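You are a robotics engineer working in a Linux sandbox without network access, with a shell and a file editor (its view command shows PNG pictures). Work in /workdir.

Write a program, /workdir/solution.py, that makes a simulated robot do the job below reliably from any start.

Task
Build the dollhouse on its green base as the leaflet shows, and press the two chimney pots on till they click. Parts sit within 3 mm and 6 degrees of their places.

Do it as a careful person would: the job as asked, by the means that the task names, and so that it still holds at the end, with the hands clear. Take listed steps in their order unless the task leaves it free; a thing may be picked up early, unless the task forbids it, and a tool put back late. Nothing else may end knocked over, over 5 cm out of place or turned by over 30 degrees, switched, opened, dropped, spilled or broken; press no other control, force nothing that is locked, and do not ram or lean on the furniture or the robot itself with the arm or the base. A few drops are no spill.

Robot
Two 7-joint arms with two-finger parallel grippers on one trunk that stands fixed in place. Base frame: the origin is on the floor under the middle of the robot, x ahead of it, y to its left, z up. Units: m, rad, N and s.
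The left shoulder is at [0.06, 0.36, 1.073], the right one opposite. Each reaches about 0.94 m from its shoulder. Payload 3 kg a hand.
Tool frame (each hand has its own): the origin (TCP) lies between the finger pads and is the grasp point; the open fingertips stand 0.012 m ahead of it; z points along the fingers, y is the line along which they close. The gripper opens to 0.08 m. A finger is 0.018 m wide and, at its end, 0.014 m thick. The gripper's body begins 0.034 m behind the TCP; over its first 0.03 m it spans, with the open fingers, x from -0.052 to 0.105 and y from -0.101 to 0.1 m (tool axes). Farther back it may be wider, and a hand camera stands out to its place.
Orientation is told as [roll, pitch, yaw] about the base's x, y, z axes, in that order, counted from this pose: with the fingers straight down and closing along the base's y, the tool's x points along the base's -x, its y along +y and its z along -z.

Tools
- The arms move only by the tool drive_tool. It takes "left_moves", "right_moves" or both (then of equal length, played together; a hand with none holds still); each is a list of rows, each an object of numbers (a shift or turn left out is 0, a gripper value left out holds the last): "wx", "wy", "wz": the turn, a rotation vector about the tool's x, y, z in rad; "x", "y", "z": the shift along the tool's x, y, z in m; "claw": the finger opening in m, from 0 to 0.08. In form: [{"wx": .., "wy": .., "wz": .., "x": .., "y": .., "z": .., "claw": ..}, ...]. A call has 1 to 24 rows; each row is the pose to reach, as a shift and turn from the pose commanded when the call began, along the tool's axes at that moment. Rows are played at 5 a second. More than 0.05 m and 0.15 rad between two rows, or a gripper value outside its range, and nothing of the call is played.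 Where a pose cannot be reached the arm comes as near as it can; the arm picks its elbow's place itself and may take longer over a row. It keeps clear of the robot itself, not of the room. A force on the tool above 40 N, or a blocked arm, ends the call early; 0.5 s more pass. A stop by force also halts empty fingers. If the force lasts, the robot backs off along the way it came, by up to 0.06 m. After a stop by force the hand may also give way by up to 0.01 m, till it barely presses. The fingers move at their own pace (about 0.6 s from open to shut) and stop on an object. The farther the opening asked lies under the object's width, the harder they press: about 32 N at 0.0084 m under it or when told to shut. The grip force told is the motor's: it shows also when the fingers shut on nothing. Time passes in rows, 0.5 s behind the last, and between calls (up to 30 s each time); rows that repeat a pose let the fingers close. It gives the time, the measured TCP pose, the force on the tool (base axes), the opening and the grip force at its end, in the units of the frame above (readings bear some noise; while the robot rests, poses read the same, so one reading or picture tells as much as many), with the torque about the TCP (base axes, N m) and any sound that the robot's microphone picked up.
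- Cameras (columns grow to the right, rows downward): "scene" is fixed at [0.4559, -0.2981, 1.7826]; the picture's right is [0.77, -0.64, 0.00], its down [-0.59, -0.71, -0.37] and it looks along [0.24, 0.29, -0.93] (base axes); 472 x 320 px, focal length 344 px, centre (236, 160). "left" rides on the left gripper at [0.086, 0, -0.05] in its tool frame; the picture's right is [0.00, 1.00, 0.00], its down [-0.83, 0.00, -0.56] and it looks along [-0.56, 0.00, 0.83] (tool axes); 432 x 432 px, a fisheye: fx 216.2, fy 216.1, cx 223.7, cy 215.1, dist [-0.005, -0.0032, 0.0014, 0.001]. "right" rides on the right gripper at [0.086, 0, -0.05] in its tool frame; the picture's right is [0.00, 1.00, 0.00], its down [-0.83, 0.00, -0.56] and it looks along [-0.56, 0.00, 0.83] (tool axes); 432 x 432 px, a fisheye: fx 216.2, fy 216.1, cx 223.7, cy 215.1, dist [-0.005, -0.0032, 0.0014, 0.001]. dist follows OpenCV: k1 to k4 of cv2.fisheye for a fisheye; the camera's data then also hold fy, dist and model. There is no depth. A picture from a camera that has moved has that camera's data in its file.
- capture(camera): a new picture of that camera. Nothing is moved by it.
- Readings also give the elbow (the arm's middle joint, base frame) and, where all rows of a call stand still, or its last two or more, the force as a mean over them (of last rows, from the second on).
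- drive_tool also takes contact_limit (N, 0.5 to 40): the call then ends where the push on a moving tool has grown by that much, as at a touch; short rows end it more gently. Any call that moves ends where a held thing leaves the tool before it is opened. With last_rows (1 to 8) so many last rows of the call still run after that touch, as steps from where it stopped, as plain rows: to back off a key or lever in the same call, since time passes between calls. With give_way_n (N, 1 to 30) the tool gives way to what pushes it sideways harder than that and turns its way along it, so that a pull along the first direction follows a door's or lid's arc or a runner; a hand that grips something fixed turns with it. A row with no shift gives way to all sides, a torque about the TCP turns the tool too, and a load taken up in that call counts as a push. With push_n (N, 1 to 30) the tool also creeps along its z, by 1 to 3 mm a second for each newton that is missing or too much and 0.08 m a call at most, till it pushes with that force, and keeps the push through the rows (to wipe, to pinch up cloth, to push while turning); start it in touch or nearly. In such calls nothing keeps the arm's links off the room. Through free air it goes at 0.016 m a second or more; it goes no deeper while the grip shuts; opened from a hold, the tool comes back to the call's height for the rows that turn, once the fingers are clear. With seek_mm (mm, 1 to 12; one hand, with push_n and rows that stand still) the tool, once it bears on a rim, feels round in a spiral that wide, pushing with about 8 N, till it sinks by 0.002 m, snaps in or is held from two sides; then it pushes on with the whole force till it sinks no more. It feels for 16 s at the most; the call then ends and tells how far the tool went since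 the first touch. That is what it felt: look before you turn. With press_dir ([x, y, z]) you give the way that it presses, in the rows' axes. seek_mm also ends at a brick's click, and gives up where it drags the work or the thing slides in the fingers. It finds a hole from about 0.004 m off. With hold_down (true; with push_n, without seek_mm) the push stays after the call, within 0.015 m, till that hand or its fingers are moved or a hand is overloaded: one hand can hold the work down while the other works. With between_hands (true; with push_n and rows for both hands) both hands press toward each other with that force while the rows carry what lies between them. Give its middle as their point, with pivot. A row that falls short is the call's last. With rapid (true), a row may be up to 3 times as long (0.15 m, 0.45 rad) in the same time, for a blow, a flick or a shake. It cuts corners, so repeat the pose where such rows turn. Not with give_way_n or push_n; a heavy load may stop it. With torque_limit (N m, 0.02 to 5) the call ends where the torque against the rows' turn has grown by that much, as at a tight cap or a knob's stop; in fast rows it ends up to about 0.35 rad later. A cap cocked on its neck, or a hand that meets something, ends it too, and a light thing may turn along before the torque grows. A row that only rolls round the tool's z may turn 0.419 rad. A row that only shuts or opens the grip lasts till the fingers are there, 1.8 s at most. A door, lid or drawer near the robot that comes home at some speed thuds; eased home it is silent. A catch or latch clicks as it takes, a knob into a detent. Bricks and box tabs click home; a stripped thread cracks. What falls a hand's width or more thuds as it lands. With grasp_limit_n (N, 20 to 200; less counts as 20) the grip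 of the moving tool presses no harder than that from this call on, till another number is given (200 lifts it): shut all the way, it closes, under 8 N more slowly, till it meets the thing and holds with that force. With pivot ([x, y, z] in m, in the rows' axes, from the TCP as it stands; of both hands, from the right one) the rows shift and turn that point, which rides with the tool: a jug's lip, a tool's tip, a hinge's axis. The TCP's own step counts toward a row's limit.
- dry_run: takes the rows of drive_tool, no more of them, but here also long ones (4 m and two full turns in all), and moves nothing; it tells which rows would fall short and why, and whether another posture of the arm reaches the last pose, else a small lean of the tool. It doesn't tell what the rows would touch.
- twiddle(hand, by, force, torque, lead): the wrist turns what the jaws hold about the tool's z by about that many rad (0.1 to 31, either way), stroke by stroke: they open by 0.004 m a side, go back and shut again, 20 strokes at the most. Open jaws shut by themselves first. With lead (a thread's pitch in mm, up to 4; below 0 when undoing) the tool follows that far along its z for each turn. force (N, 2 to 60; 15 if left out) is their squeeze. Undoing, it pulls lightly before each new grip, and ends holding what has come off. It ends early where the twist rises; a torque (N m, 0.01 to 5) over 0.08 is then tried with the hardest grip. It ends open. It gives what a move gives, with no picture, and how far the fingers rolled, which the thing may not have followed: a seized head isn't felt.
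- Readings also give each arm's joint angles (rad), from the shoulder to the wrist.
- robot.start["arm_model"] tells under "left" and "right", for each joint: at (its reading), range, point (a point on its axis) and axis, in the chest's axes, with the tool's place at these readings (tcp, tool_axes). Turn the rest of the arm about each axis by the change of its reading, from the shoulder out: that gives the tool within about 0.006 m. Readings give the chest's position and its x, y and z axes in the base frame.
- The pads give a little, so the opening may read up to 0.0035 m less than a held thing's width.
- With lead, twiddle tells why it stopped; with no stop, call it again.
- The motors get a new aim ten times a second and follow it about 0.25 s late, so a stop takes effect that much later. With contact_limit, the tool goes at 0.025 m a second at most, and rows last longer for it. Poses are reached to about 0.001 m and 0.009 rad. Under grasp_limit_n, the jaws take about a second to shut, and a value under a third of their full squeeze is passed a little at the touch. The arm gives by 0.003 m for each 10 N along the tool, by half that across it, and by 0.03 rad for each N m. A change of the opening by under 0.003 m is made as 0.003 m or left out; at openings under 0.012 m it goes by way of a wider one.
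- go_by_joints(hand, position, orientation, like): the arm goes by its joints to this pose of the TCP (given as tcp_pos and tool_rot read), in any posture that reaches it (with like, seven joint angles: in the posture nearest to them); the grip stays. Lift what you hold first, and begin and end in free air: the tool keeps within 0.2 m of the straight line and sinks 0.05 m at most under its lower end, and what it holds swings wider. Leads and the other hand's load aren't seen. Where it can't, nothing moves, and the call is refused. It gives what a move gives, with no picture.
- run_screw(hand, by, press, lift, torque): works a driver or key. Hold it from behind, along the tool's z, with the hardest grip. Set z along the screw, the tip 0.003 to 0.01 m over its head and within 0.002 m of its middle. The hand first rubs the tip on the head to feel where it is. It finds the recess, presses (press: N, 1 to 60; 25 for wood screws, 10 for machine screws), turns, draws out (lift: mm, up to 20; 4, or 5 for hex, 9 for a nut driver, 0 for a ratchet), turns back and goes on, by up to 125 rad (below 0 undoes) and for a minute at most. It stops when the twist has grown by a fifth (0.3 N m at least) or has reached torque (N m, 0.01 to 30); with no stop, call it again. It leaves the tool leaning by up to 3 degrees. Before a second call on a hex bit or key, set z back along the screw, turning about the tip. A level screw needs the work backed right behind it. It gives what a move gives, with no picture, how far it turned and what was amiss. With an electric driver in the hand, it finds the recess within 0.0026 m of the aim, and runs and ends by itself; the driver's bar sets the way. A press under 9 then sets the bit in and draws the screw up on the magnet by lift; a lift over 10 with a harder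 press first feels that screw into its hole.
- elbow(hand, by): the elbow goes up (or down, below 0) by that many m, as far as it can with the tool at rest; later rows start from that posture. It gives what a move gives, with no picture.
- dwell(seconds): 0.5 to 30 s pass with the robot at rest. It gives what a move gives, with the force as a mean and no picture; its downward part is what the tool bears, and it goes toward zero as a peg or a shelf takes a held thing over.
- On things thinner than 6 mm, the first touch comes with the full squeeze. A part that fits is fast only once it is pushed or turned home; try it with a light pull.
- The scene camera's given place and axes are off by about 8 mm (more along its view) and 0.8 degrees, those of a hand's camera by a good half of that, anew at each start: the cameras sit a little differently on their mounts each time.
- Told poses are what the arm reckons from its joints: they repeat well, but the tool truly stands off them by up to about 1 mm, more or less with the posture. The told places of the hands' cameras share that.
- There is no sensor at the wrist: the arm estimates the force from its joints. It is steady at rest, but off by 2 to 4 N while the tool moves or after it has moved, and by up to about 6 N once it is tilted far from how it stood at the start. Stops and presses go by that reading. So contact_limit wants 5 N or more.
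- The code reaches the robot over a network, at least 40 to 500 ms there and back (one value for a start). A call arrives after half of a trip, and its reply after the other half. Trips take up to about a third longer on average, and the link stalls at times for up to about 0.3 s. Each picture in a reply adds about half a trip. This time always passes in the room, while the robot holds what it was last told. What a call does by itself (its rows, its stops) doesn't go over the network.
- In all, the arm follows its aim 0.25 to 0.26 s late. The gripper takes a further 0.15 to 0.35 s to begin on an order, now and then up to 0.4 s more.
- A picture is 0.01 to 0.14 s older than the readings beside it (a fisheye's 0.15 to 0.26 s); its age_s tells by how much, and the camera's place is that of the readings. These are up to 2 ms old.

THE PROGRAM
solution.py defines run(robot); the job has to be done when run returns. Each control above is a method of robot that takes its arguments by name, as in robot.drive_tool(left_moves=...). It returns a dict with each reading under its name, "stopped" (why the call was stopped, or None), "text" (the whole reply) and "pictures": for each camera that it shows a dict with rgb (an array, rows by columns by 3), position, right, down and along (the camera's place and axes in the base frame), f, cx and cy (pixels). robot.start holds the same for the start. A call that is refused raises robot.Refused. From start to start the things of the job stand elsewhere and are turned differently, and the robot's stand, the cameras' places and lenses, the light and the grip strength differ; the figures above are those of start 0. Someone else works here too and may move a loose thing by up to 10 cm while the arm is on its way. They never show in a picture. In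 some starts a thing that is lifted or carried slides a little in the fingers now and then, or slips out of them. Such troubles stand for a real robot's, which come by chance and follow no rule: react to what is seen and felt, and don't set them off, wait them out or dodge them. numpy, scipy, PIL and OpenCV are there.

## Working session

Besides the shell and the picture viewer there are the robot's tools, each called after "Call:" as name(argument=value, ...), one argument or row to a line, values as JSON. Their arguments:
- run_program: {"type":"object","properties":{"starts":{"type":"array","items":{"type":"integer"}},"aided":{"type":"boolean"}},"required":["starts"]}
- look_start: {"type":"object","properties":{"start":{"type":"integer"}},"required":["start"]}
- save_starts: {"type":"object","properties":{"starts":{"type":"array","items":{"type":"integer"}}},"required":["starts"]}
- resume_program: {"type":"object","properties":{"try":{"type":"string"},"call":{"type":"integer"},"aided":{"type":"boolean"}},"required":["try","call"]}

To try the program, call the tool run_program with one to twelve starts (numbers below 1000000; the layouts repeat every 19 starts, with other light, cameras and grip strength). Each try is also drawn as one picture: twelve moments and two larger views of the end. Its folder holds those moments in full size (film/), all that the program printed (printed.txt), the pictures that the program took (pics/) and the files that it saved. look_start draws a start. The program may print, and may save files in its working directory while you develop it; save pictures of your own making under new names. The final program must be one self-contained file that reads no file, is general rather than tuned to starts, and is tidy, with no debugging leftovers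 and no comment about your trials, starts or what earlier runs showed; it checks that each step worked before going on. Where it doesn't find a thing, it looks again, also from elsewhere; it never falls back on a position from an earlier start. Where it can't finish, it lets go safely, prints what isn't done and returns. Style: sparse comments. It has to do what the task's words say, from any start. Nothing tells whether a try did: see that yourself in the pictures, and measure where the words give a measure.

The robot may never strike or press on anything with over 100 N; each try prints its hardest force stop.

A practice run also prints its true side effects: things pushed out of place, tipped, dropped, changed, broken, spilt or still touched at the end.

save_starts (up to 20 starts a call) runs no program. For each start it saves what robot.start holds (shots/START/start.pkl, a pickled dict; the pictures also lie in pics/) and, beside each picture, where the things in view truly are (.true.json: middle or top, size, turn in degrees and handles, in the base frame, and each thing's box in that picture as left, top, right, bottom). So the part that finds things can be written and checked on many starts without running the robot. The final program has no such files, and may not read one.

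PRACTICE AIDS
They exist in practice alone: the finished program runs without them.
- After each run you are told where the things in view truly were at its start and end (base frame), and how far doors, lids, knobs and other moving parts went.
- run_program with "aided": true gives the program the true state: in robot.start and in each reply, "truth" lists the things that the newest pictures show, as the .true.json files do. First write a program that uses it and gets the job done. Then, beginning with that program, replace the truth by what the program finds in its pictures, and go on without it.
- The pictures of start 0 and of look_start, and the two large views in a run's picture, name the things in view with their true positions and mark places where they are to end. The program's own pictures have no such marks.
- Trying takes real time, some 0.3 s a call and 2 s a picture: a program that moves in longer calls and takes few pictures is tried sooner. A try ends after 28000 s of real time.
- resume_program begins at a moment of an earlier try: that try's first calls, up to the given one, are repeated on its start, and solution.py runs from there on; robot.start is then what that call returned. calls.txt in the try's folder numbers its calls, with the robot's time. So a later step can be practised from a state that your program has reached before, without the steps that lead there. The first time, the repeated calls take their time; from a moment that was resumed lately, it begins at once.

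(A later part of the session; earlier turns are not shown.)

View /workdir/v/a.png

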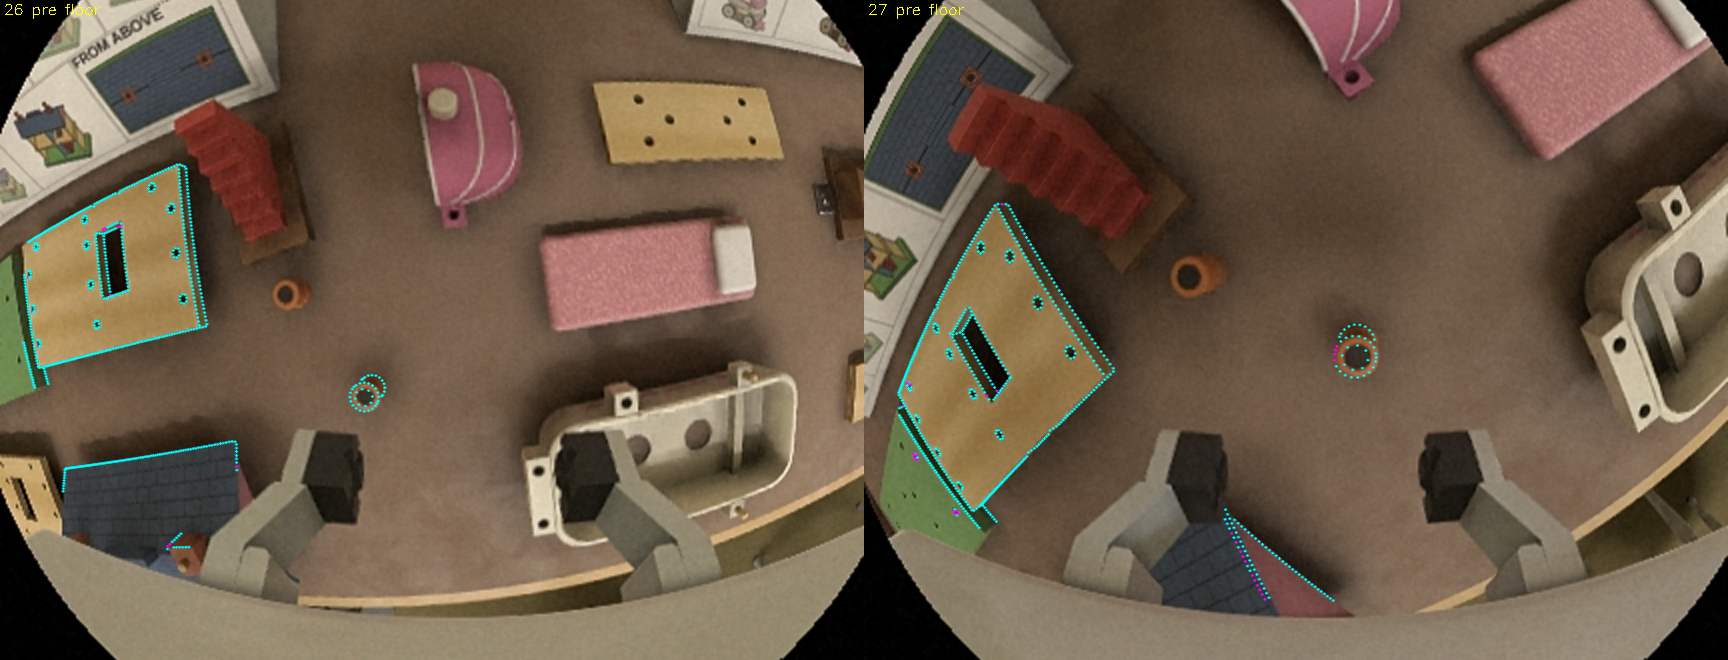

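```bash
cd /workdir; ls; wc -l src/*.py; cat build.py; cat src/a_geometry.py src/b_parts.py
```

```text
build.py
dev
mont.py
pics
runs
shots
solution.py
src
start0
up.py
v
  159 src/a_geometry.py
   77 src/b_parts.py
  278 src/c_vision.py
  109 src/d_scene.py
  174 src/e_plan.py
   73 src/f_arm.py
  326 src/g_task.py
   51 src/z_dev.py
 1247 total
import glob,sys,re
final='final' in sys.argv
out=''
for f in sorted(glob.glob('/workdir/src/*.py')):
    if final and 'z_dev' in f: continue
    out+=''.join(l for l in open(f) if not(final and l.rstrip().endswith('# DEV')))
for a in sys.argv[1:]:
    if a.endswith('.py'): out+=open(a).read()
    if a.endswith('.st'): out+='RESUME = %r\n'%open(a,'rb').read()
open('/workdir/solution.py','w').write(out); compile(out,'s','exec'); print(len(out.splitlines()),'lines')
"""Builds the dollhouse from the leaflet with two arms and their hand cameras."""
import itertools

import cv2
import numpy as np
from scipy.spatial import ConvexHull
from scipy.spatial.transform import Rotation

MM = 0.001
UP = np.array([0.0, 0.0, 1.0])
TABLE = 0.72
inv = np.linalg.inv
norm = np.linalg.norm


# ---------------------------------------------------------------- geometry

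def rot(vector):
    return cv2.Rodrigues(np.array(vector, float))[0]


def rotvec(R):
    return Rotation.from_matrix(R).as_rotvec()


def frame(p=(0, 0, 0), R=np.eye(3)):
    T = np.eye(4)
    T[:3, :3], T[:3, 3] = R, p
    return T


def flat(x, y, z, yaw=0.0):
    return frame((x, y, z), rot(yaw * UP))


def twisted(T, twist):
    return T @ frame(twist[:3], rot(twist[3:]))


def twist_between(A, B):
    D = inv(A) @ B
    return np.r_[D[:3, 3], rotvec(D[:3, :3])]


def shifted(T, by):
    return frame(by) @ T


def apply(T, points):
    return np.asarray(points) @ T[:3, :3].T + T[:3, 3]


def yaw_of(T):
    return np.arctan2(T[1, 0], T[0, 0])


def wrap(angle):
    return (angle + np.pi) % (2 * np.pi) - np.pi


def unit(v):
    return v / np.maximum(norm(v, axis=-1, keepdims=True), 1e-12)


class Solid:
    """A convex piece of one colour, from corners in mm."""

    def __init__(self, colour, corners):
        self.colour, self.corners = colour, np.array(corners, float) * MM
        faces = ConvexHull(self.corners).equations
        self.planes = faces[np.unique(faces.round(6) + 0.0, axis=0, return_index=True)[1]]

    def edges(self, spacing=2.5 * MM):
        on = abs(self.corners @ self.planes[:, :3].T + self.planes[:, 3]) < 1e-7
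        for i, j in itertools.combinations(range(len(self.planes)), 2):
            ends = self.corners[on[:, i] & on[:, j]]
            if len(ends) == 2:
                n = max(1, int(norm(ends[1] - ends[0]) / spacing))
                for k in (np.arange(n) + 0.5) / n:
                    yield np.r_[ends[0] + k * (ends[1] - ends[0]), unit(ends[1] - ends[0]),
                                self.planes[i, :3], self.planes[j, :3]]


def box(colour, xs, ys, zs):
    return Solid(colour, list(itertools.product(xs, ys, zs)))


def lathe(colour, x, y, profile, sides=12):
    turns = 2 * np.pi * np.arange(sides) / sides
    return Solid(colour, [(x + r * np.cos(t), y + r * np.sin(t), z) for r, z in profile for t in turns])


class Shape:
    """Solids and round holes (x, y, z of the rim, radius; mm), with points along their edges."""

    def __init__(self, solids, holes=()):
        self.solids = solids
        self.colours = np.array([COLOUR[s.colour] for s in solids])
        self.planes = np.vstack([s.planes for s in solids])
        self.first = np.cumsum([0] + [len(s.planes) for s in solids[:-1]])
        self.corners = np.vstack([s.corners for s in solids])
        self.low, self.high = self.corners.min(0), self.corners.max(0)
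        self.middle = (self.low + self.high) / 2
        self.radius = norm(self.corners - self.middle, axis=1).max()
        rows = [np.r_[e, k, 0] for k, s in enumerate(solids) for e in s.edges()]
        for (x, y, z, r), t in itertools.product(np.array(holes) * MM, np.arange(8) * np.pi / 4):
            out = np.array([np.cos(t), np.sin(t), 0])
            point = np.array([x, y, z]) + r * out
            owner = self.depths(point[None] - 1e-4 * UP)[0].argmin()
            rows.append(np.r_[point, np.cross(UP, out), UP, -out, owner, 1])
        rows = np.array(rows)
        self.points, self.tangents, self.face_a, self.face_b = np.split(rows[:, :12], 4, axis=1)
        self.owner, self.is_hole = rows[:, 12].astype(int), rows[:, 13] > 0

    def depths(self, points):
        return np.maximum.reduceat(points @ self.planes[:, :3].T + self.planes[:, 3], self.first, axis=1)

    def distance(self, points):
        return self.depths(points).min(1)

    def cast(self, origin, rays):
        """Range, solid and face normal of the first hit of each ray."""
        slope = rays @ self.planes[:, :3].T
        slope[slope == 0] = 1e-12
        t = -(self.planes[:, :3] @ origin + self.planes[:, 3]) / slope
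        entries = np.where(slope < 0, t, -np.inf)
        enter = np.maximum.reduceat(entries, self.first, axis=1)
        leave = np.minimum.reduceat(np.where(slope > 0, t, np.inf), self.first, axis=1)
        enter = np.where((enter < leave) & (enter > 0), enter, np.inf)
        reach = enter.min(1)
        return reach, enter.argmin(1), self.planes[(entries == reach[:, None]).argmax(1), :3]


class Body:
    """A shape at a pose, which is relative to the carrier if it has one."""

    def __init__(self, name, shape, local=np.eye(4), carrier=None):
        self.name, self.shape, self.local, self.carrier = name, shape, local, carrier
        self.seated = False

    @property
    def T(self):
        return self.carrier.T @ self.local if self.carrier else self.local

    @T.setter
    def T(self, T):
        self.local = inv(self.carrier.T) @ T if self.carrier else T

    def hand_to(self, carrier):
        T, self.carrier = self.T, carrier
        self.T = T

    def rides_on(self, other):
        return self is other or (isinstance(self.carrier, Body) and self.carrier.rides_on(other))

    def distance(self, points):
        return self.shape.distance(apply(inv(self.T), points))


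# ---------------------------------------------------------------- the parts, in mm
# x runs along the house's width, y toward its back; z = 0 is the face that a part rests on.

# log(R/G), log(B/G) and log(G) in shade and in light, and the spread of the two ratios
PALETTE = {
    'other': ((0.25, -0.31, 3.7), (0.22, -0.23, 4.7), (0.04, 0.045)),
    'brown': ((0.41, -0.44, 3.0), (0.32, -0.36, 4.25), (0.05, 0.06)),
    'green': ((-0.15, -0.52, 3.8), (-0.19, -0.51, 4.95), (0.06, 0.08)),
    'wood': ((0.27, -0.52, 4.35), (0.19, -0.37, 5.2), (0.04, 0.06)),
    'yellow': ((0.15, -0.48, 3.9), (0.12, -0.43, 5.2), (0.04, 0.09)),
    'blue': ((-0.06, -0.06, 3.7), (-0.21, 0.13, 5.0), (0.07, 0.09)),
    'pink': ((0.49, -0.08, 3.5), (0.41, -0.02, 4.8), (0.05, 0.06)),
    'white': ((0.10, -0.16, 4.55), (0.07, -0.11, 5.35), (0.04, 0.055)),
    'glass': ((-0.06, -0.09, 4.2), (-0.15, -0.03, 5.0), (0.05, 0.05)),
    'red': ((0.94, -0.39, 3.1), (0.85, -0.20, 4.2), (0.10, 0.10)),
    'slate': ((-0.03, -0.01, 3.4), (-0.08, 0.12, 4.8), (0.05, 0.07)),
    'brick': ((0.54, -0.36, 3.7), (0.50, -0.34, 4.6), (0.06, 0.08)),
    'clay': ((0.60, -0.66, 3.7), (0.47, -0.45, 4.7), (0.06, 0.11)),
}
NAMES = list(PALETTE)
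COLOUR = {name: k for k, name in enumerate(NAMES)}
BASE_GREEN = np.array([-0.18, -0.51, 4.75])
SIDES = (-1, 1)


def peg(x, y, z, length):
    return lathe('wood', x, y, [(2.7, z), (2.7, z + length - np.sign(length) * 2.5), (1.4, z + length)], 10)


def prism(colour, half_length, outline):
    return Solid(colour, [(s * half_length, y, z) for s in SIDES for y, z in outline])


def long_wall(left_sill, right_sill):
    spans = [(-95, -66.5, 70), (-66.5, -29.5, left_sill), (-29.5, 29.5, 70), (29.5, 66.5, right_sill), (66.5, 95, 70)]
    return Shape([box('pink', (a, b), (-4, 4), (0, top)) for a, b, top in spans]
                 + [peg(-75, 0, 0, -8), peg(75, 0, 0, -8), peg(0, 0, 70, 7)])


def short_wall(colour, spans):
    return Shape([box(colour, (-4, 4), (a, b), (low, 70)) for a, b, low in spans]
                 + [peg(0, -30, 0, -8), peg(0, 30, 0, -8), peg(0, 0, 70, 7)])


def insert(height, panes, panel=()):
    """A door or window: two flanges on a core, with the panes and panel painted on them."""
    paint = [('glass', (a * s, b * s), zs, 7.6) for a, b, zs in panes for s in SIDES] + list(panel)
    return Shape([box('white', (-22, 22), (5 * s, 7.5 * s), (-4, height)) for s in SIDES]
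                 + [box('white', (-17.6, 17.6), (-5, 5), (0, height))]
                 + [box(colour, xs, (7 * s, y * s), zs) for colour, xs, zs, y in paint for s in SIDES])


WALL_HOLES = [(x, y) for x in (-91, 0, 91) for y in (-34, 26)] + [(-75, 46), (75, 46)]
TOP_HOLES = [(-91, -4), (0, -4), (91, -4), (0, 46)]
BASE = Shape([box('green', (-110, 110), (-65, 65), (0, 18))],
             [(x, y, 18, 3.1) for x, y in WALL_HOLES + [(27, -22), (27, 14)]])
FLOOR = Shape([box('wood', (-100, 12.3), (-54, 54), (0, 9)), box('wood', (42, 100), (-54, 54), (0, 9)),
               box('wood', (12.3, 42), (-54, -17.7), (0, 9)), box('wood', (12.3, 42), (31.8, 54), (0, 9))],
              [(x, y, 9, 3.1) for x, y in WALL_HOLES + TOP_HOLES])
DOOR_WALL, WINDOW_WALL = long_wall(10, 30), long_wall(30, 30)
SIDE_WALL = short_wall('yellow', [(-45, 45, 0)])
INNER_WALL = short_wall('blue', [(-45, -13, 0), (-13, 13, 50), (13, 45, 0)])
WINDOW = insert(40, [(1.5, 18, (0, 16.5)), (1.5, 18, (19.5, 36))])
DOOR = insert(60, [(2, 14, (30.5, 52))], [('red', (-18, 18), (0, 56), 7.55)])
STAIRS = Shape([box('red', (-13, 13), (9 * k - 31.5, 9 * k - 22.5), (0, 9.86 * (k + 1))) for k in range(7)]
               + [peg(0, -20, 0, -8), peg(0, 16, 0, -8)])
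ROOF = Shape([prism('slate', 106, [(0, 47.5), (58.5 * s, 3.3), (56.5 * s, 0.7), (0, 43.4)]) for s in SIDES]
             + [prism('pink', 100, [(-54, 0), (54, 0), (0, 41)]), box('slate', (-30, 30), (-4, 4), (40, 62))]
             + [box('brick', (57 * s, 79 * s), (-11, 11), (35, 57.3)) for s in SIDES]
             + [peg(68 * s, 0, 57.3, 10) for s in SIDES])
POT = Shape([lathe('clay', 0, 0, [(8, 0), (8, 22)], 20), lathe('clay', 0, 0, [(8.3, 22), (8.3, 24.5)], 20)],
            [(0, 0, 24.5, 5.1)])
LONG_RACK = Shape([box('brown', (-140, 140), (-85, 69), (-14, 0))])
SHORT_RACK = Shape([box('brown', (-109, 109), (-52, 52), (-14, 0))])
STAIR_HOLDER = Shape([box('brown', (-23, 23), (-43, 43), (-14, 0))])
```

```bash
cd /workdir; cat src/c_vision.py src/d_scene.py
```

```text
# ---------------------------------------------------------------- seeing

MOUNT = frame((0.086, 0, -0.05), np.array([[0, -0.8274, -0.5617], [1, 0, 0], [0, -0.5617, 0.8274]]))


class View:
    """A hand camera's picture. The arm holds the camera's calibration."""

    def __init__(self, picture, arm, hand=None):
        axes = np.column_stack([picture['right'], picture['down'], picture['along']])
        self.told = frame(picture['position'], Rotation.from_matrix(axes).as_matrix())
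        self.arm, self.hand, self.error = arm, hand, np.zeros(6)
        self.focal = np.array([picture['f'], picture['fy']])
        self.centre = np.array([picture['cx'], picture['cy']])
        self.lens = np.r_[np.array(picture['dist'])[::-1], 1]
        self.rgb, self.maps = picture['rgb'][:, :, :3].astype(np.float32), {}
        red, green, blue = np.moveaxis(np.log(cv2.GaussianBlur(self.rgb, (0, 0), 0.7) + 5), 2, 0)
        self.tones = np.dstack([red - green, blue - green, green])
        self.palm_row = self.project(apply(self.told @ inv(MOUNT), (0.022, 0, -0.034)))[1] - self.centre[1]

    @property
    def T(self):
        return twisted(self.told, self.arm.mount_error + self.error)

    def project(self, points):
        p = apply(inv(self.T), points)
        r = np.hypot(p[..., 0], p[..., 1]) + 1e-12
        angle = np.arctan2(r, p[..., 2])
        bent = angle * np.polyval(self.lens, np.minimum(angle, 1.3) ** 2)
        return self.centre + self.focal * p[..., :2] * (bent / r)[..., None]

    def rays(self, pixels):
        q = (pixels - self.centre) / self.focal
        angle = bent = norm(q, axis=-1) + 1e-12
        for _ in range(3):
            angle = bent / np.polyval(self.lens, angle ** 2)
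        return np.concatenate([q * (np.sin(angle) / bent)[..., None], np.cos(angle)[..., None]], -1) @ self.T[:3, :3].T

    def shows(self, pixels, margin=0):
        """Inside the lens circle and above the gripper's body."""
        u, v = np.moveaxis(pixels - self.centre, -1, 0)
        height, width = self.rgb.shape[:2]
        return ((np.hypot(u, v) < 218 - margin) & (v < self.palm_row - u * u / 750 - margin / 2) & (pixels[..., 1] > margin)
                & (pixels[..., 0] > margin) & (pixels[..., 0] < width - 1 - margin))

    def behind_fingers(self, pixels):
        u, v = np.moveaxis(pixels - self.centre, -1, 0)
        return (v > 45) & (abs(u) > 60)

    def likeness(self, colour):
        shade, light, spread = (np.float32(v) for v in PALETTE[colour])
        tones = self.tones - np.float32(self.arm.tint)
        lit = np.clip((tones[..., 2:] - shade[2]) / (light[2] - shade[2]), 0, 1)
        off = (((tones - shade - lit * (light - shade)) / np.float32([*spread, 0.15])) ** 2).sum(2)
        return 1 / (1 + off / 8) ** 4

    def map(self, colour):
        """How surely each pixel has this colour rather than that of the table or a rack."""
        if 'ground' not in self.maps:
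            self.maps['ground'] = np.maximum(self.likeness('other'), self.likeness('brown'))
        if colour not in self.maps:
            like = self.likeness(colour)
            self.maps[colour] = like / (like + 0.05 + self.maps['ground'] * (COLOUR[colour] > 1))
        return self.maps[colour]

    def has(self, colours, at):
        values = np.zeros(at.shape[:-1], np.float32)
        for k in set(colours):
            values[colours == k] = sample(self.map(NAMES[k]), at[colours == k])
        return values

    def cast(self, rays, bodies):
        """Range, body, solid, colour and normal of what each ray meets first."""
        n, eye = len(rays), self.T[:3, 3]
        reach, which, solid = np.full(n, np.inf), np.full(n, -1), np.full(n, -1)
        colour, normal = np.zeros(n, int), np.zeros((n, 3))
        for k, body in enumerate(list(bodies) + [self.hand] * bool(self.hand)):
            T, shape = body.T, body.shape
            to = apply(T, shape.middle) - eye
            near = np.flatnonzero(norm(to - np.maximum(rays @ to, 0)[:, None] * rays, axis=1) < shape.radius)
            t, s, face = shape.cast(apply(inv(T), eye), rays[near] @ T[:3, :3])
            first = t < reach[near]
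            hit = near[first]
            reach[hit], which[hit], solid[hit] = t[first], k, s[first]
            colour[hit], normal[hit] = shape.colours[s[first]], face[first] @ T[:3, :3].T
        return reach, which, solid, colour, normal


def sample(image, at):
    grid = at.reshape(-1, 2).astype(np.float32)
    count = len(grid)
    grid = np.resize(grid, (count // 1000 + 1, 1000, 2))
    values = cv2.remap(image, grid, None, cv2.INTER_LINEAR, borderMode=cv2.BORDER_REPLICATE)
    return values.reshape(-1, *image.shape[2:])[:count].reshape(at.shape[:-1] + image.shape[2:])


class Edges:
    """The edge points of one body that a view should show, and the colours on both sides."""

    def __init__(self, view, body, world):
        self.view, self.body = view, body
        T, shape, eye = body.T, body.shape, view.T[:3, 3]
        points = apply(T, shape.points)
        tangents, face_a, face_b = (v @ T[:3, :3].T for v in (shape.tangents, shape.face_a, shape.face_b))
        sight = unit(points - eye)
        front_a, front_b = (face_a * sight).sum(1) < 0, (face_b * sight).sum(1) < 0
        crease = front_a & front_b & ((face_a * face_b).sum(1) < 0.6)
        pixels = view.project(points)
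        along = (view.project(points + 1e-4 * tangents) - pixels) / 1e-4
        across = unit(along[:, ::-1] * [1, -1])
        outward = view.project(points + 1e-4 * np.where(shape.is_hole[:, None], face_b, face_a + face_b)) - pixels
        across *= np.sign((across * outward).sum(1) + 1e-12)[:, None]
        usable = np.where(shape.is_hole, (face_a * sight).sum(1) < -0.3, crease | (front_a != front_b))
        k = np.flatnonzero(usable & view.shows(pixels, 5) & (norm(along, axis=1) > 250))
        probes = np.vstack([pixels[k] - 2 * across[k], pixels[k] + 2 * across[k], pixels[k]])
        (_, _, reach), *sides = (np.split(v, 3) for v in view.cast(view.rays(probes), world))
        which, solid, colour, normal = sides
        own = [(which[i] == world.index(body)) & (solid[i] == shape.owner[k]) for i in (0, 1)]
        seam = (colour[0] == colour[1]) & ((normal[0] * normal[1]).sum(1) > 0.8)
        clear = reach > norm(points[k] - eye, axis=1) - 0.7 * MM
        by_hand = (which[0] == len(world)) | (which[1] == len(world))
        good = np.where(shape.is_hole[k], own[0], own[0] & ~seam & (own[1] == crease[k])) & clear & ~by_hand
        k = k[good]
        self.index, self.local, self.across = k, shape.points[k], across[k]
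        self.inside, self.outside, self.is_hole = colour[0][good], colour[1][good], shape.is_hole[k]
        self.weight = np.minimum(norm(along[k], axis=1) * 2.5 * MM / 4, 1.5)

    def scan(self, reach):
        """Finds the likeliest places of each edge point across its edge."""
        view, across = self.view, self.across
        self.origin = view.project(apply(self.body.T, self.local))
        steps = np.arange(-reach - 2.5, reach + 2.6, 0.5)
        line = self.origin[:, None] + steps[:, None] * across[:, None]
        side = (across[:, ::-1] * [1, -1])[:, None] * np.where(self.is_hole, 0.4, 1.2)[:, None, None]
        profile = sum(sample(view.rgb, line + k * side) for k in (-1, 0, 1)) / 3
        change = profile[:, 6:-4] + profile[:, 7:-3] - profile[:, 4:-6] - profile[:, 3:-7]
        slope = norm(change, axis=2)
        strength = slope / (norm(profile[:, 5:-5], axis=2) + 40)
        strength = strength ** 2 / (strength ** 2 + 0.12 ** 2)
        darker = profile[:, 9:-1].sum(2) < 0.9 * profile[:, 1:-9].sum(2)
        strength *= np.where(self.is_hole[:, None], darker, self.plausible(line[:, 1:-9], line[:, 9:-1]))
        strength *= view.shows(line[:, 5:-5], 2)
        left, mid, right = slope[:, :-2], slope[:, 1:-1], slope[:, 2:]
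        peaks = np.where((mid > left) & (mid >= right), strength[:, 1:-1], 0)
        places = steps[6:-6] + 0.25 * np.clip((right - left) / np.maximum(2 * mid - left - right, 1e-6), -1, 1)
        best = np.argsort(-peaks, axis=1)[:, :4]
        self.places, self.odds = np.take_along_axis(places, best, 1), np.take_along_axis(peaks, best, 1)

    def plausible(self, inner, outer):
        has = self.view.has
        beyond = np.where(self.outside[:, None] > 1, has(self.outside, outer), 1 - has(self.inside, outer))
        return (0.12 + 0.88 * has(self.inside, inner)) * (0.3 + 0.7 * beyond)

    def match(self, blur):
        """Each point's way to its edge in px, and the belief in it."""
        self.points = apply(self.body.T, self.local)
        pixels = self.view.project(self.points)
        gaps = self.places - ((pixels - self.origin) * self.across).sum(1)[:, None]
        odds = self.odds * np.exp(-0.5 * (gaps / blur) ** 2)
        total = odds.sum(1) + 1e-9
        return pixels, (odds * gaps).sum(1) / total, total / (total + 0.12)


class Free:
    """A pose to be fitted, with the spread (m, rad; its own axes) that it may have about its guess."""

    def __init__(self, body, spread, guess=None):
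        self.body, self.spread = body, np.array(spread, float)
        self.guess = body.T if guess is None else guess


def fit(views, free, world, blurs=(4, 2, 1), seen=None, calibrate=False):
    """Moves the free bodies till their edges lie on those in the views; gives the edges."""
    seen = seen or [b for b in world if any(b.rides_on(f.body) for f in free)]
    arms = list({id(v.arm): v.arm for v in views}.values()) * calibrate
    loose = views * (len(views) > 1)
    spreads = ([f.spread for f in free] + [[0.006] * 3 + [0.02] * 3] * len(arms)
               + [[0.0004] * 3 + [0.0012] * 3] * len(loose))
    stiffness = 1 / np.concatenate(spreads) ** 2
    for blur in blurs:
        edges = [e for e in (Edges(v, b, world) for v in views for b in seen) if len(e.local)]
        for e in edges:
            e.scan(3 * blur)
        for sharp in (1, 0.85, 0.7, 0.6, 0.6):
            H = np.diag(stiffness)
            g = -stiffness * np.concatenate([twist_between(f.guess, f.body.T) for f in free]
                                            + [a.mount_error for a in arms] + [v.error for v in loose])
            for e in edges:
                pixels, gap, belief = e.match(blur * sharp)
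                pull = np.column_stack([((e.view.project(e.points + 1e-5 * axis) - pixels) * e.across).sum(1)
                                        for axis in np.eye(3)]) / 1e-5

                def lever(T):
                    return np.hstack([pull @ T[:3, :3], np.cross(e.points - T[:3, 3], pull) @ T[:3, :3]])

                J = np.zeros((len(gap), len(spreads), 6))
                movers = [k for k, f in enumerate(free) if e.body.rides_on(f.body)]
                for k in movers:
                    J[:, k] = lever(free[k].body.T)
                if arms:
                    J[:, len(free) + arms.index(e.view.arm)] = -lever(e.view.T)
                if loose:
                    J[:, len(free) + len(arms) + loose.index(e.view)] = -lever(e.view.T)
                J = J.reshape(len(gap), -1)
                weight = belief * e.weight / max(blur, 1) ** 2
                H += J.T @ (J * weight[:, None])
                g += J.T @ (weight * gap)
            steps = iter(np.linalg.solve(H, g).reshape(-1, 6))
            for f in free:
                f.body.T = twisted(f.body.T, next(steps))
            for a in arms:
                a.mount_error = a.mount_error + next(steps)
            for v in loose:
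                v.error = v.error + next(steps)
    for f, spread in zip(free, np.sqrt(np.diag(inv(H))).reshape(-1, 6)):
        f.doubt = spread
    return edges


def support(edges, body=None):
    """The share of edge points that lie on a fitting edge in the pictures, and their number."""
    edges = [e for e in edges if body is None or e.body is body]
    count = sum(e.weight.sum() for e in edges)
    return sum(e.match(0.8)[2] @ e.weight for e in edges) / max(count, 1), count


def best_fit(views, free, seeds, world, blurs, seen=None):
    """Fits a pose from several beginnings and keeps the best; gives its share of matched edges."""
    results = []
    for T in seeds:
        free.body.T = free.guess = T
        results.append((*support(fit(views, [free], world, blurs, seen)), free.body.T))
    usual = np.median([count for _, count, _ in results]) + 1
    share, _, free.body.T = max(results, key=lambda r: r[0] * min(r[1] / usual, 1) ** 0.5)
    return share


def top_view(views, colour, z, xs, ys):
    """A colour's mean map on a level plane; what stands at that height is sharp in it."""
    points = np.stack(np.broadcast_arrays(xs[None], ys[:, None], z), -1)
    total, weights = 0, 1e-3
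    for view in views:
        pixels = view.project(points)
        steep = np.maximum(-unit(points - view.T[:3, 3])[..., 2], 0)
        weight = view.shows(pixels) * ~view.behind_fingers(pixels) * steep ** 4
        total, weights = total + weight * sample(view.map(colour), pixels), weights + weight
    return (total / (weights + 0.05)).astype(np.float32)


def candidates(body, layers, views, world, area, count):
    """Poses on the table where the outlines of the body and its riders best match the colours."""
    cell = 2 * MM
    xs, ys = (np.arange(low, high, cell) for low, high in area)
    solids = [(s.colour, apply(inv(body.T) @ b.T, s.corners)) for b in world if b.rides_on(body) for s in b.shape.solids]
    half = int(max(norm(corners[:, :2], axis=1).max() for _, corners in solids) / cell) + 7
    yaws = np.radians(np.arange(0, 360, 4 if body.shape is not POT else 360))
    scores = np.zeros((len(yaws), len(ys), len(xs)), np.float32)
    for colour, z in layers:
        outlines = [corners[corners[:, 2] > z * MM] for c, corners in solids if c == colour]
        outlines = [corners for corners in outlines if len(corners)]
        seen = top_view(views, colour, body.T[2, 3] + z * MM, xs, ys)
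        for score, yaw in zip(scores, yaws if outlines else ()):
            inside = np.zeros((2 * half + 1,) * 2, np.uint8)
            for corners in outlines:
                cells = (corners @ rot(yaw * UP).T)[:, :2] / cell + half
                cv2.fillConvexPoly(inside, cv2.convexHull(np.int32(cells * 16)), 1, shift=4)
            ring = cv2.dilate(inside, cv2.getStructuringElement(cv2.MORPH_ELLIPSE, (11, 11))) - inside
            rim = inside * cv2.dilate(ring, np.ones((9, 9)))
            kernel = (inside / inside.sum() + rim / rim.sum()) / 2 - ring / ring.sum()
            score += cv2.filter2D(seen, -1, kernel, borderType=cv2.BORDER_CONSTANT)
    poses = []
    for _ in range(count):
        k, j, i = np.unravel_index(scores.argmax(), scores.shape)
        poses.append((flat(xs[i], ys[j], body.T[2, 3], yaws[k]), scores[k, j, i] / len(layers)))
        scores[abs(wrap(yaws - yaws[k])) < 1.2, max(j - 9, 0):j + 10, max(i - 9, 0):i + 10] = -1
    return poses


# ---------------------------------------------------------------- finding the things

WORK_AREA = ((0.54, 0.99), (-0.60, 0.50))
ON_TABLE = (0.02, 0.02, 0.0004, 0.002, 0.002, 0.15)


class Trouble(Exception):
    pass


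class Scene:
    """All known things. Parts ride on their racks, in a hand or on the house's base."""

    def __init__(self):
        def thing(name, shape, height, *layers):
            body = Body(name, shape, flat(0, 0, TABLE + height * MM))
            body.level, body.layers = body.T[2, 3], layers
            return body

        def rider(name, shape, rack, x=0, y=0, z=0):
            return Body(name, shape, frame(np.array([x, y, z]) * MM), rack)

        self.base = thing('base', BASE, 0, ('green', 17))
        self.floors = [thing('floor', FLOOR, 18, ('wood', 8)) for _ in range(2)]
        self.roof = thing('roof', ROOF, 18, ('slate', 3), ('brick', 55))
        self.pots = [thing('chimney pot', POT, 0, ('clay', 17)) for _ in range(2)]
        holder = thing('stair holder', STAIR_HOLDER, 14, ('red', 8), ('red', 52))
        long_rack = thing('long rack', LONG_RACK, 14, ('pink', 66), ('white', 32))
        short_rack = thing('short rack', SHORT_RACK, 14, ('yellow', 67), ('blue', 67))
        self.stairs = rider('staircase', STAIRS, holder)
        self.door_wall = rider('door wall', DOOR_WALL, long_rack)
        self.window_wall = rider('window wall', WINDOW_WALL, long_rack, y=50)
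        self.door = rider('door', DOOR, long_rack, -102, -63.3, -6)
        self.windows = [rider('window', WINDOW, long_rack, x, -63.3, -6) for x in (102, 34, -34)]
        self.side_walls = [rider('side wall', SIDE_WALL, short_rack, x) for x in (95, 19, -19, -95)]
        self.inner_walls = [rider('inner wall', INNER_WALL, short_rack, x) for x in (57, -57)]
        self.loose = [self.base, *self.floors, self.roof, long_rack, short_rack, holder, *self.pots]
        self.riders = [self.stairs, self.door_wall, self.window_wall, self.door, *self.windows,
                       *self.side_walls, *self.inner_walls]
        self.world = []

    def group(self, body):
        return [b for b in self.loose + self.riders if b.rides_on(body)]

    def marks(self, body):
        """The parts of a group that tell its pose; racks are too faint and inserts sit loosely."""
        vague = ('brown', 'white') if body is self.base else ('brown',)
        return [b for b in self.group(body) if b.shape.solids[0].colour not in vague]

    def find(self, body, views, area=WORK_AREA, blurs=(5, 2.5, 1.3), least=0.5):
        """Searches the views for a thing that stands on the table."""
        group, before = self.group(body), body.T
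        others = [b for b in self.world if b not in group]
        found = []

        def taken():
            return any(outline_gap(body, body.T, b) < -0.012 for b in others if not b.carrier)

        for pose, score in candidates(body, body.layers, views, group, area, 12):
            body.T = flat(*pose[:3, 3], self.upright_yaw(body, yaw_of(pose)))
            if taken() or score < 0.1 or len(found) == 4 or (found and score < 0.65 * found[0][2]):
                continue
            middle = pose[None, :3, 3]
            near = sorted(views, key=lambda v: norm(v.project(middle)[0] - v.centre) / 400 + norm(v.T[:3, 3] - middle))[:4]
            errors = [v.error for v in near]
            share, count = support(fit(near, [Free(body, ON_TABLE)], others + group, blurs, self.marks(body)))
            for v, error in zip(near, errors):
                v.error = error
            found.append((share * (count > 12) * (not taken()), body.T, score))
        note('find', body.name, [(round(float(a), 2), round(float(c), 2)) for a, b, c in found])  # DEV
        share, body.T, _ = max(found, key=lambda f: f[0], default=(0, before, 0))
        if share < least:
            body.T = before
            return False
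        self.world = others + group
        return True

    @staticmethod
    def upright_yaw(body, yaw):
        """Of a symmetric thing's two headings, the one with its back away from the robot."""
        return yaw - np.pi * (np.sin(yaw) > 0) if body.shape in (ROOF, SHORT_RACK) else yaw

    def read_survey(self, views):
        """Calibrates the cameras on the big flat things and finds the rest; gives what is missing."""
        self.world = []
        for body in self.loose[:3]:
            self.find(body, views, blurs=(8, 4, 2), least=0.2)
        if self.world:
            self.calibrate(views, (8, 5, 3))
        self.world = []
        missing = [body.name for body in self.loose if not self.find(body, views)]
        if not missing:
            self.calibrate(views, (2, 1))
        return missing

    def calibrate(self, views, blurs):
        things = [b for b in self.loose if b in self.world]
        return fit(views, [Free(b, ON_TABLE) for b in things], self.world, blurs,
                   [b for thing in things for b in self.marks(thing)], calibrate=True)


def balance(arm, views):
    """Sets a camera's tint from the green of the base."""
    tones = np.vstack([v.tones[40:270, 60:380].reshape(-1, 3) for v in views])
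    green = tones[(tones[:, 0] < -0.03) & (tones[:, 1] < -0.35) & (tones[:, 2] > 4.2)]
    if len(green) > 1500:
        arm.tint = np.median(green, axis=0) - BASE_GREEN
```

```bash
cd /workdir; cat src/e_plan.py src/f_arm.py
```

```text
# ---------------------------------------------------------------- planning

DOWN = np.diag([-1.0, 1.0, -1.0])
WRIST_REACH = 0.718


def hand_axes(heading, lean=(0, 0)):
    """The camera stands out toward the heading; the fingers lean toward lean, by its length."""
    return rot([lean[1], -lean[0], 0]) @ rot((heading + np.pi) * UP) @ DOWN


def lattice(*spans, step=6):
    axes = [np.linspace(low, high, int(np.ceil(abs(high - low) / step)) + 1) for low, high in spans]
    return np.array(list(itertools.product(*axes))) * MM


PALM = np.vstack([lattice((-21, 21), (-102, 102), (-34, -34))]
                 + [lattice((-x, x), (-102, 102), (z, z), step=7) for x, z in ((25, -48), (28, -68), (32, -95))]
                 + [lattice((-52, -30), (-22, 22), (-85, -48), step=8), lattice((68, 105), (-17, 17), (-72, -36), step=8),
                    lattice((30, 68), (-10, 10), (-62, -62), step=8), lattice((-45, 45), (-45, 45), (-170, -110), step=15)])
WRIST = unit(lattice((-1, 1), (-1, 1), (-1, 0), step=0.3)) * 0.065


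def finger_points(opening):
    one = np.vstack([lattice((-9, 9), (0, y), (z, z), step=5) for y, z in
                     ((14, 12), (14, 6), (14, 0), (14, -6), (17, -12), (21, -19), (24, -26))]) + [0, opening / 2, 0]
    return np.vstack([one, one * [1, -1, 1]])


def finger_shape(opening):
    """The fingers with a margin, to mask them in pictures."""
    outline = ((-0.3, 13.5), (16, 13.5), (27, -25), (27, -36), (-0.3, -36))
    return Shape([Solid('other', [(x, s * (opening / MM / 2 + y), z) for x in (-11, 11) for y, z in outline])
                  for s in SIDES])


def wrist_of(shoulder, T):
    flange = T[:3, 3] - 0.207 * T[:3, 2]
    out = flange - shoulder
    return flange - 0.088 * unit(out - T[:3, 2] * (out @ T[:3, 2]))


def stretch(arm, T):
    return norm(wrist_of(arm.shoulder, T) - arm.shoulder)


def gap(points, bodies):
    """The least distance of the points from the bodies, counted up to 3 cm."""
    least = 0.03
    for body in bodies:
        local, shape = apply(inv(body.T), points), body.shape
        local = local[((local > shape.low - least) & (local < shape.high + least)).all(1)]
        if len(local):
            least = min(least, shape.distance(local).min())
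    return least


def hand_gap(arm, T, opening, part, world):
    others = [b for b in world if b is not part]
    bulk = np.vstack([apply(T, PALM), wrist_of(arm.shoulder, T) + WRIST])
    fingers = apply(T, finger_points(opening))
    return min(gap(bulk, others) - 2 * MM, gap(fingers, others), fingers[:, 2].min() - TABLE, bulk[:, 2].min() - TABLE)


class Grasp:
    """A hand pose on a part, the part's width there and the opening to come and go with."""

    def __init__(self, point, heading, lean, width, play, cost=0.0, turn=0.0):
        heading, lean = np.radians(heading), np.radians(lean)
        self.pose = frame(np.array(point) * MM, hand_axes(heading, lean))
        self.approach = flat(*self.pose[:3, 3], np.radians(turn)) @ frame(R=self.pose[:3, :3])
        self.width, self.opening = width * MM, min((width + play) * MM, 0.08)
        self.cost = cost + norm(lean) ** 2 * 4 + abs(turn) / 4


def grasps_for(shape):
    leans = range(0, 65, 5)
    if shape is STAIRS:
        return [Grasp((0, y, z), 90, (0, a), 26, 22 + abs(turn), k / 4, turn) for a in leans for turn in (0, -12, 12, -22, 22)
                for k, (y, z) in enumerate(((19, 50), (13, 42), (5, 33), (-4, 24), (-8, 30)))]
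    if shape in (DOOR_WALL, WINDOW_WALL):
        return [Grasp((0, 2, 60), 90, (0, a), 59, 14, abs(a - 20) / 30) for a in leans]
    if shape in (DOOR, WINDOW):
        return [Grasp((0, 0, shape.high[2] / MM - 1), 90, (0, a), 44, 14, abs(a - 20) / 30) for a in range(0, 45, 3)]
    if shape in (SIDE_WALL, INNER_WALL):
        return [Grasp((0, y, 61), 90, (0, a), 8, 14, abs(y + 8) / 20 + abs(a - 15) / 30)
                for a in leans for y in (-8, -16, -24, -32)]
    if shape is FLOOR:
        return ([Grasp((27, -35.85, 11), 0, (-a, 0), 36.3, 13) for a in (0, 5, 10, 15, -5, -10, -15)]
                + [Grasp((71, y, z), 90, (0, a), 58, 13, 2) for y in (3, -4) for a, z in ((0, 11), (10, 12), (20, 12), (30, 12))])
    if shape is ROOF:
        return ([Grasp((0, 0, 61.5), 90, (0, a), 60, 12, abs(a - 20) / 30) for a in leans[:8]]
                + [Grasp((0, 0, 58), 180, (-a, 0), 8, 14, 3) for a in leans[:5]])
    return [Grasp((0, 0, 19), 0, (a, 0), 16, 20, abs(a - 20) / 30) for a in leans]


def strain(arm, T):
    """A cost that grows as the arm straightens or its last joint nears a limit."""
    reach, heading = stretch(arm, T), arm.split(T)[3]
    out = T[:3, 3] - arm.shoulder
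    twist = abs(heading - np.arctan2(out[1], out[0]) - arm.easy_heading)
    if reach > WRIST_REACH or twist > 2.4:
        return np.inf
    return (max(reach - 0.685, 0) / 0.012) ** 2 + 4 * max(twist - 1.9, 0)


def plan_grasp(arm, part, seat, world):
    """The best grasp that is in reach and in the clear both at the part and where it is let go."""
    options = []
    for grasp in grasps_for(part.shape):
        for spin in np.radians(np.arange(0, 360, 15 if part.shape is POT else 360)):
            T = part.T @ flat(0, 0, 0, spin)
            goal = facing(arm, seat) if part.shape is POT else seat
            pick, place = T @ grasp.approach, goal @ grasp.pose
            options.append((grasp.cost + strain(arm, pick) + strain(arm, place), grasp, pick, place))
    best = (np.inf, None, None, 0)
    for cost, grasp, pick, place in sorted(options, key=lambda o: o[0]):
        if cost >= best[0]:
            break
        room = min(hand_gap(arm, T, grasp.opening, part, world) for T in (pick, place))
        room = min(room, gap(apply(pick, PALM), [part]))
        cost += (max(0.006 - room, 0) / 0.002) ** 2 + 20 * (room < 0.5 * MM) if room > -1.5 * MM else np.inf
        best = min(best, (cost, grasp, pick, room), key=lambda b: b[0])
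    return best


def facing(arm, seat):
    """A round part's seat, turned so that a grasp's lean points away from the shoulder."""
    out = seat[:3, 3] - arm.shoulder
    return flat(*seat[:3, 3], np.arctan2(out[1], out[0]))


def outline_gap(body, T, other):
    """The gap between the footprints of a body at pose T and another body."""
    corners = [apply(pose, [(x, y, 0) for x in (s.low[0], s.high[0]) for y in (s.low[1], s.high[1])])[:, :2]
               for pose, s in ((T, body.shape), (other.T, other.shape))]
    a, b = (c @ np.hstack([T[:2, :2], other.T[:2, :2]]) for c in corners)
    return max((a.min(0) - b.max(0)).max(), (b.min(0) - a.max(0)).max())


def site_strain(left, right, T):
    """How far the arms have to stretch for the farthest steps with the base at T."""
    reaches = [stretch(left, T @ frame((0.048, 0.046, 0.104), hand_axes(np.pi / 2, (0, 0.5)))),
               stretch(left, T @ frame((0, 0.048, 0.078), hand_axes(np.pi / 2, (0, 0.5)))),
               stretch(left, T @ frame((0.091, -0.028, 0.08), hand_axes(np.pi / 2, (0, 0.5)))),
               stretch(right, T @ frame((0.027, -0.036, 0.1), hand_axes(0))) - 0.01,
               stretch(right, facing(right, T @ frame((-0.068, 0, 0.25))) @ frame(R=hand_axes(0, (0.5, 0))))]
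    return np.log(np.exp(np.array(reaches) / 0.005).sum()) * 0.005


def plan_site(left, right, base, world):
    """Poses that slide the base to where both arms reach all of the house and the floors stay free."""
    others = [b for b in world if not b.carrier and b is not base]
    palms = [apply(b.T @ grasps_for(FLOOR)[0].pose, PALM) for b in others if b.shape is FLOOR]
    palms = np.vstack([np.zeros((1, 3))] + [p[p[:, 2] < TABLE + 0.1] for p in palms])

    def cost(T):
        room = min(outline_gap(base, T, b) for b in others)
        walls = [Body('', SIDE_WALL, T @ frame((x, -0.004, 0.018))) for x in (-0.091, 0, 0.091)]
        return (max(site_strain(left, right, T), 0.665) + 0.05 * norm(T[:2, 3] - base.T[:2, 3])
                + 0.02 * abs(wrap(yaw_of(T) - yaw_of(base.T))) + 3 * max(0.006 - room, 0)
                + 3 * max(0.009 - gap(palms, walls), 0) + max(-2.0 - yaw_of(T), 0))

    path, least = [base.T], cost(base.T)
    steps = [s for s in itertools.product((-2 * MM, 0, 2 * MM), (-2 * MM, 0, 2 * MM), (-0.015, 0, 0.015)) if any(s)]
    while True:
        T = path[-1]
        options = [flat(T[0, 3] + dx, T[1, 3] + dy, T[2, 3], yaw_of(T) + turn) for dx, dy, turn in steps]
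        costs = [cost(option) for option in options]
        if min(costs) > least - 1e-5:
            return path
        path, least = path + [options[np.argmin(costs)]], min(costs)


# ---------------------------------------------------------------- the arms

class Dropped(Exception):
    pass


class Arm:
    def __init__(self, robot, side):
        self.robot, self.side = robot, side
        self.sign = 1 if side == 'left' else -1
        self.shoulder = np.array([0.06, 0.36 * self.sign, 1.073])
        self.easy_heading = 1.9 if side == 'left' else -1.6
        self.mount_error, self.tint = np.zeros(6), np.zeros(3)
        self.load, self.hold = None, Body('hold', None, carrier=self)
        self.read(robot.start)

    def read(self, reply):
        position, angles, force, self.width = (
            reply[f'{self.side}_{name}'] for name in ('tcp_pos', 'tool_rot', 'contact_force', 'width'))
        self.T = frame(position, Rotation.from_euler('xyz', angles).as_matrix() @ DOWN)
        self.force, self.text = np.array(force), reply.get('text', '')
        trace(self, reply)  # DEV

    def split(self, T):
        """A pose as place, heading and lean."""
        z = T[:3, 2]
        lean = unit(z[:2]) * np.arccos(np.clip(-z[2], -1, 1))
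        heading = yaw_of(rot([-lean[1], lean[0], 0]) @ T[:3, :3])
        return np.r_[T[:3, 3], wrap(heading - self.easy_heading) + self.easy_heading, lean]

    def move(self, *goals, speed=0.2, claw=None, rest=1, **limits):
        """Goes through the goals in straight lines; False if it was stopped."""
        path, a = [], self.split(self.T)
        for b in map(self.split, goals):
            count = np.ceil(max(norm(b[:3] - a[:3]) / (speed / 5), norm(b[3:] - a[3:]) / min(speed, 0.12), 1))
            path += [frame(c[:3], hand_axes(c[3], c[4:])) for c in np.linspace(a, b, int(count) + 1)[1:]]
            a = b
        path += path[-1:] * rest
        start, grip = self.T, {} if claw is None else {'claw': float(claw)}
        for k in range(0, len(path), 24):
            rows = [dict(zip(('x', 'y', 'z', 'wx', 'wy', 'wz'), twist_between(start, T).tolist()), **grip)
                    for T in path[k:k + 24]]
            start = path[k + len(rows) - 1]
            if self.drive(rows, **limits):
                return False
        return True

    def drive(self, rows, **limits):
        reply = self.robot.drive_tool(**{f'{self.side}_moves': rows}, **limits)
        self.read(reply)
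        if self.load and self.width < self.grip_width - 4 * MM:
            raise Dropped
        return reply['stopped']

    def heard_click(self):
        return any(line.startswith('heard') and ('snap' in line or 'click' in line) for line in self.text.splitlines())

    def rise(self, by, **options):
        return self.move(shifted(self.T, by * UP), **options)

    def set_fingers(self, opening):
        self.drive([{'claw': float(opening)}] * 4)

    def look(self):
        reply = self.robot.capture(camera=self.side)
        trace(self, reply)  # DEV
        return View(reply['pictures'][self.side], self, Body('fingers', finger_shape(self.width), self.T))

    def viewpoint(self, eye, heading, lean=(0, 0)):
        R = hand_axes(heading, lean)
        return frame(eye - R @ MOUNT[:3, 3], R)
```

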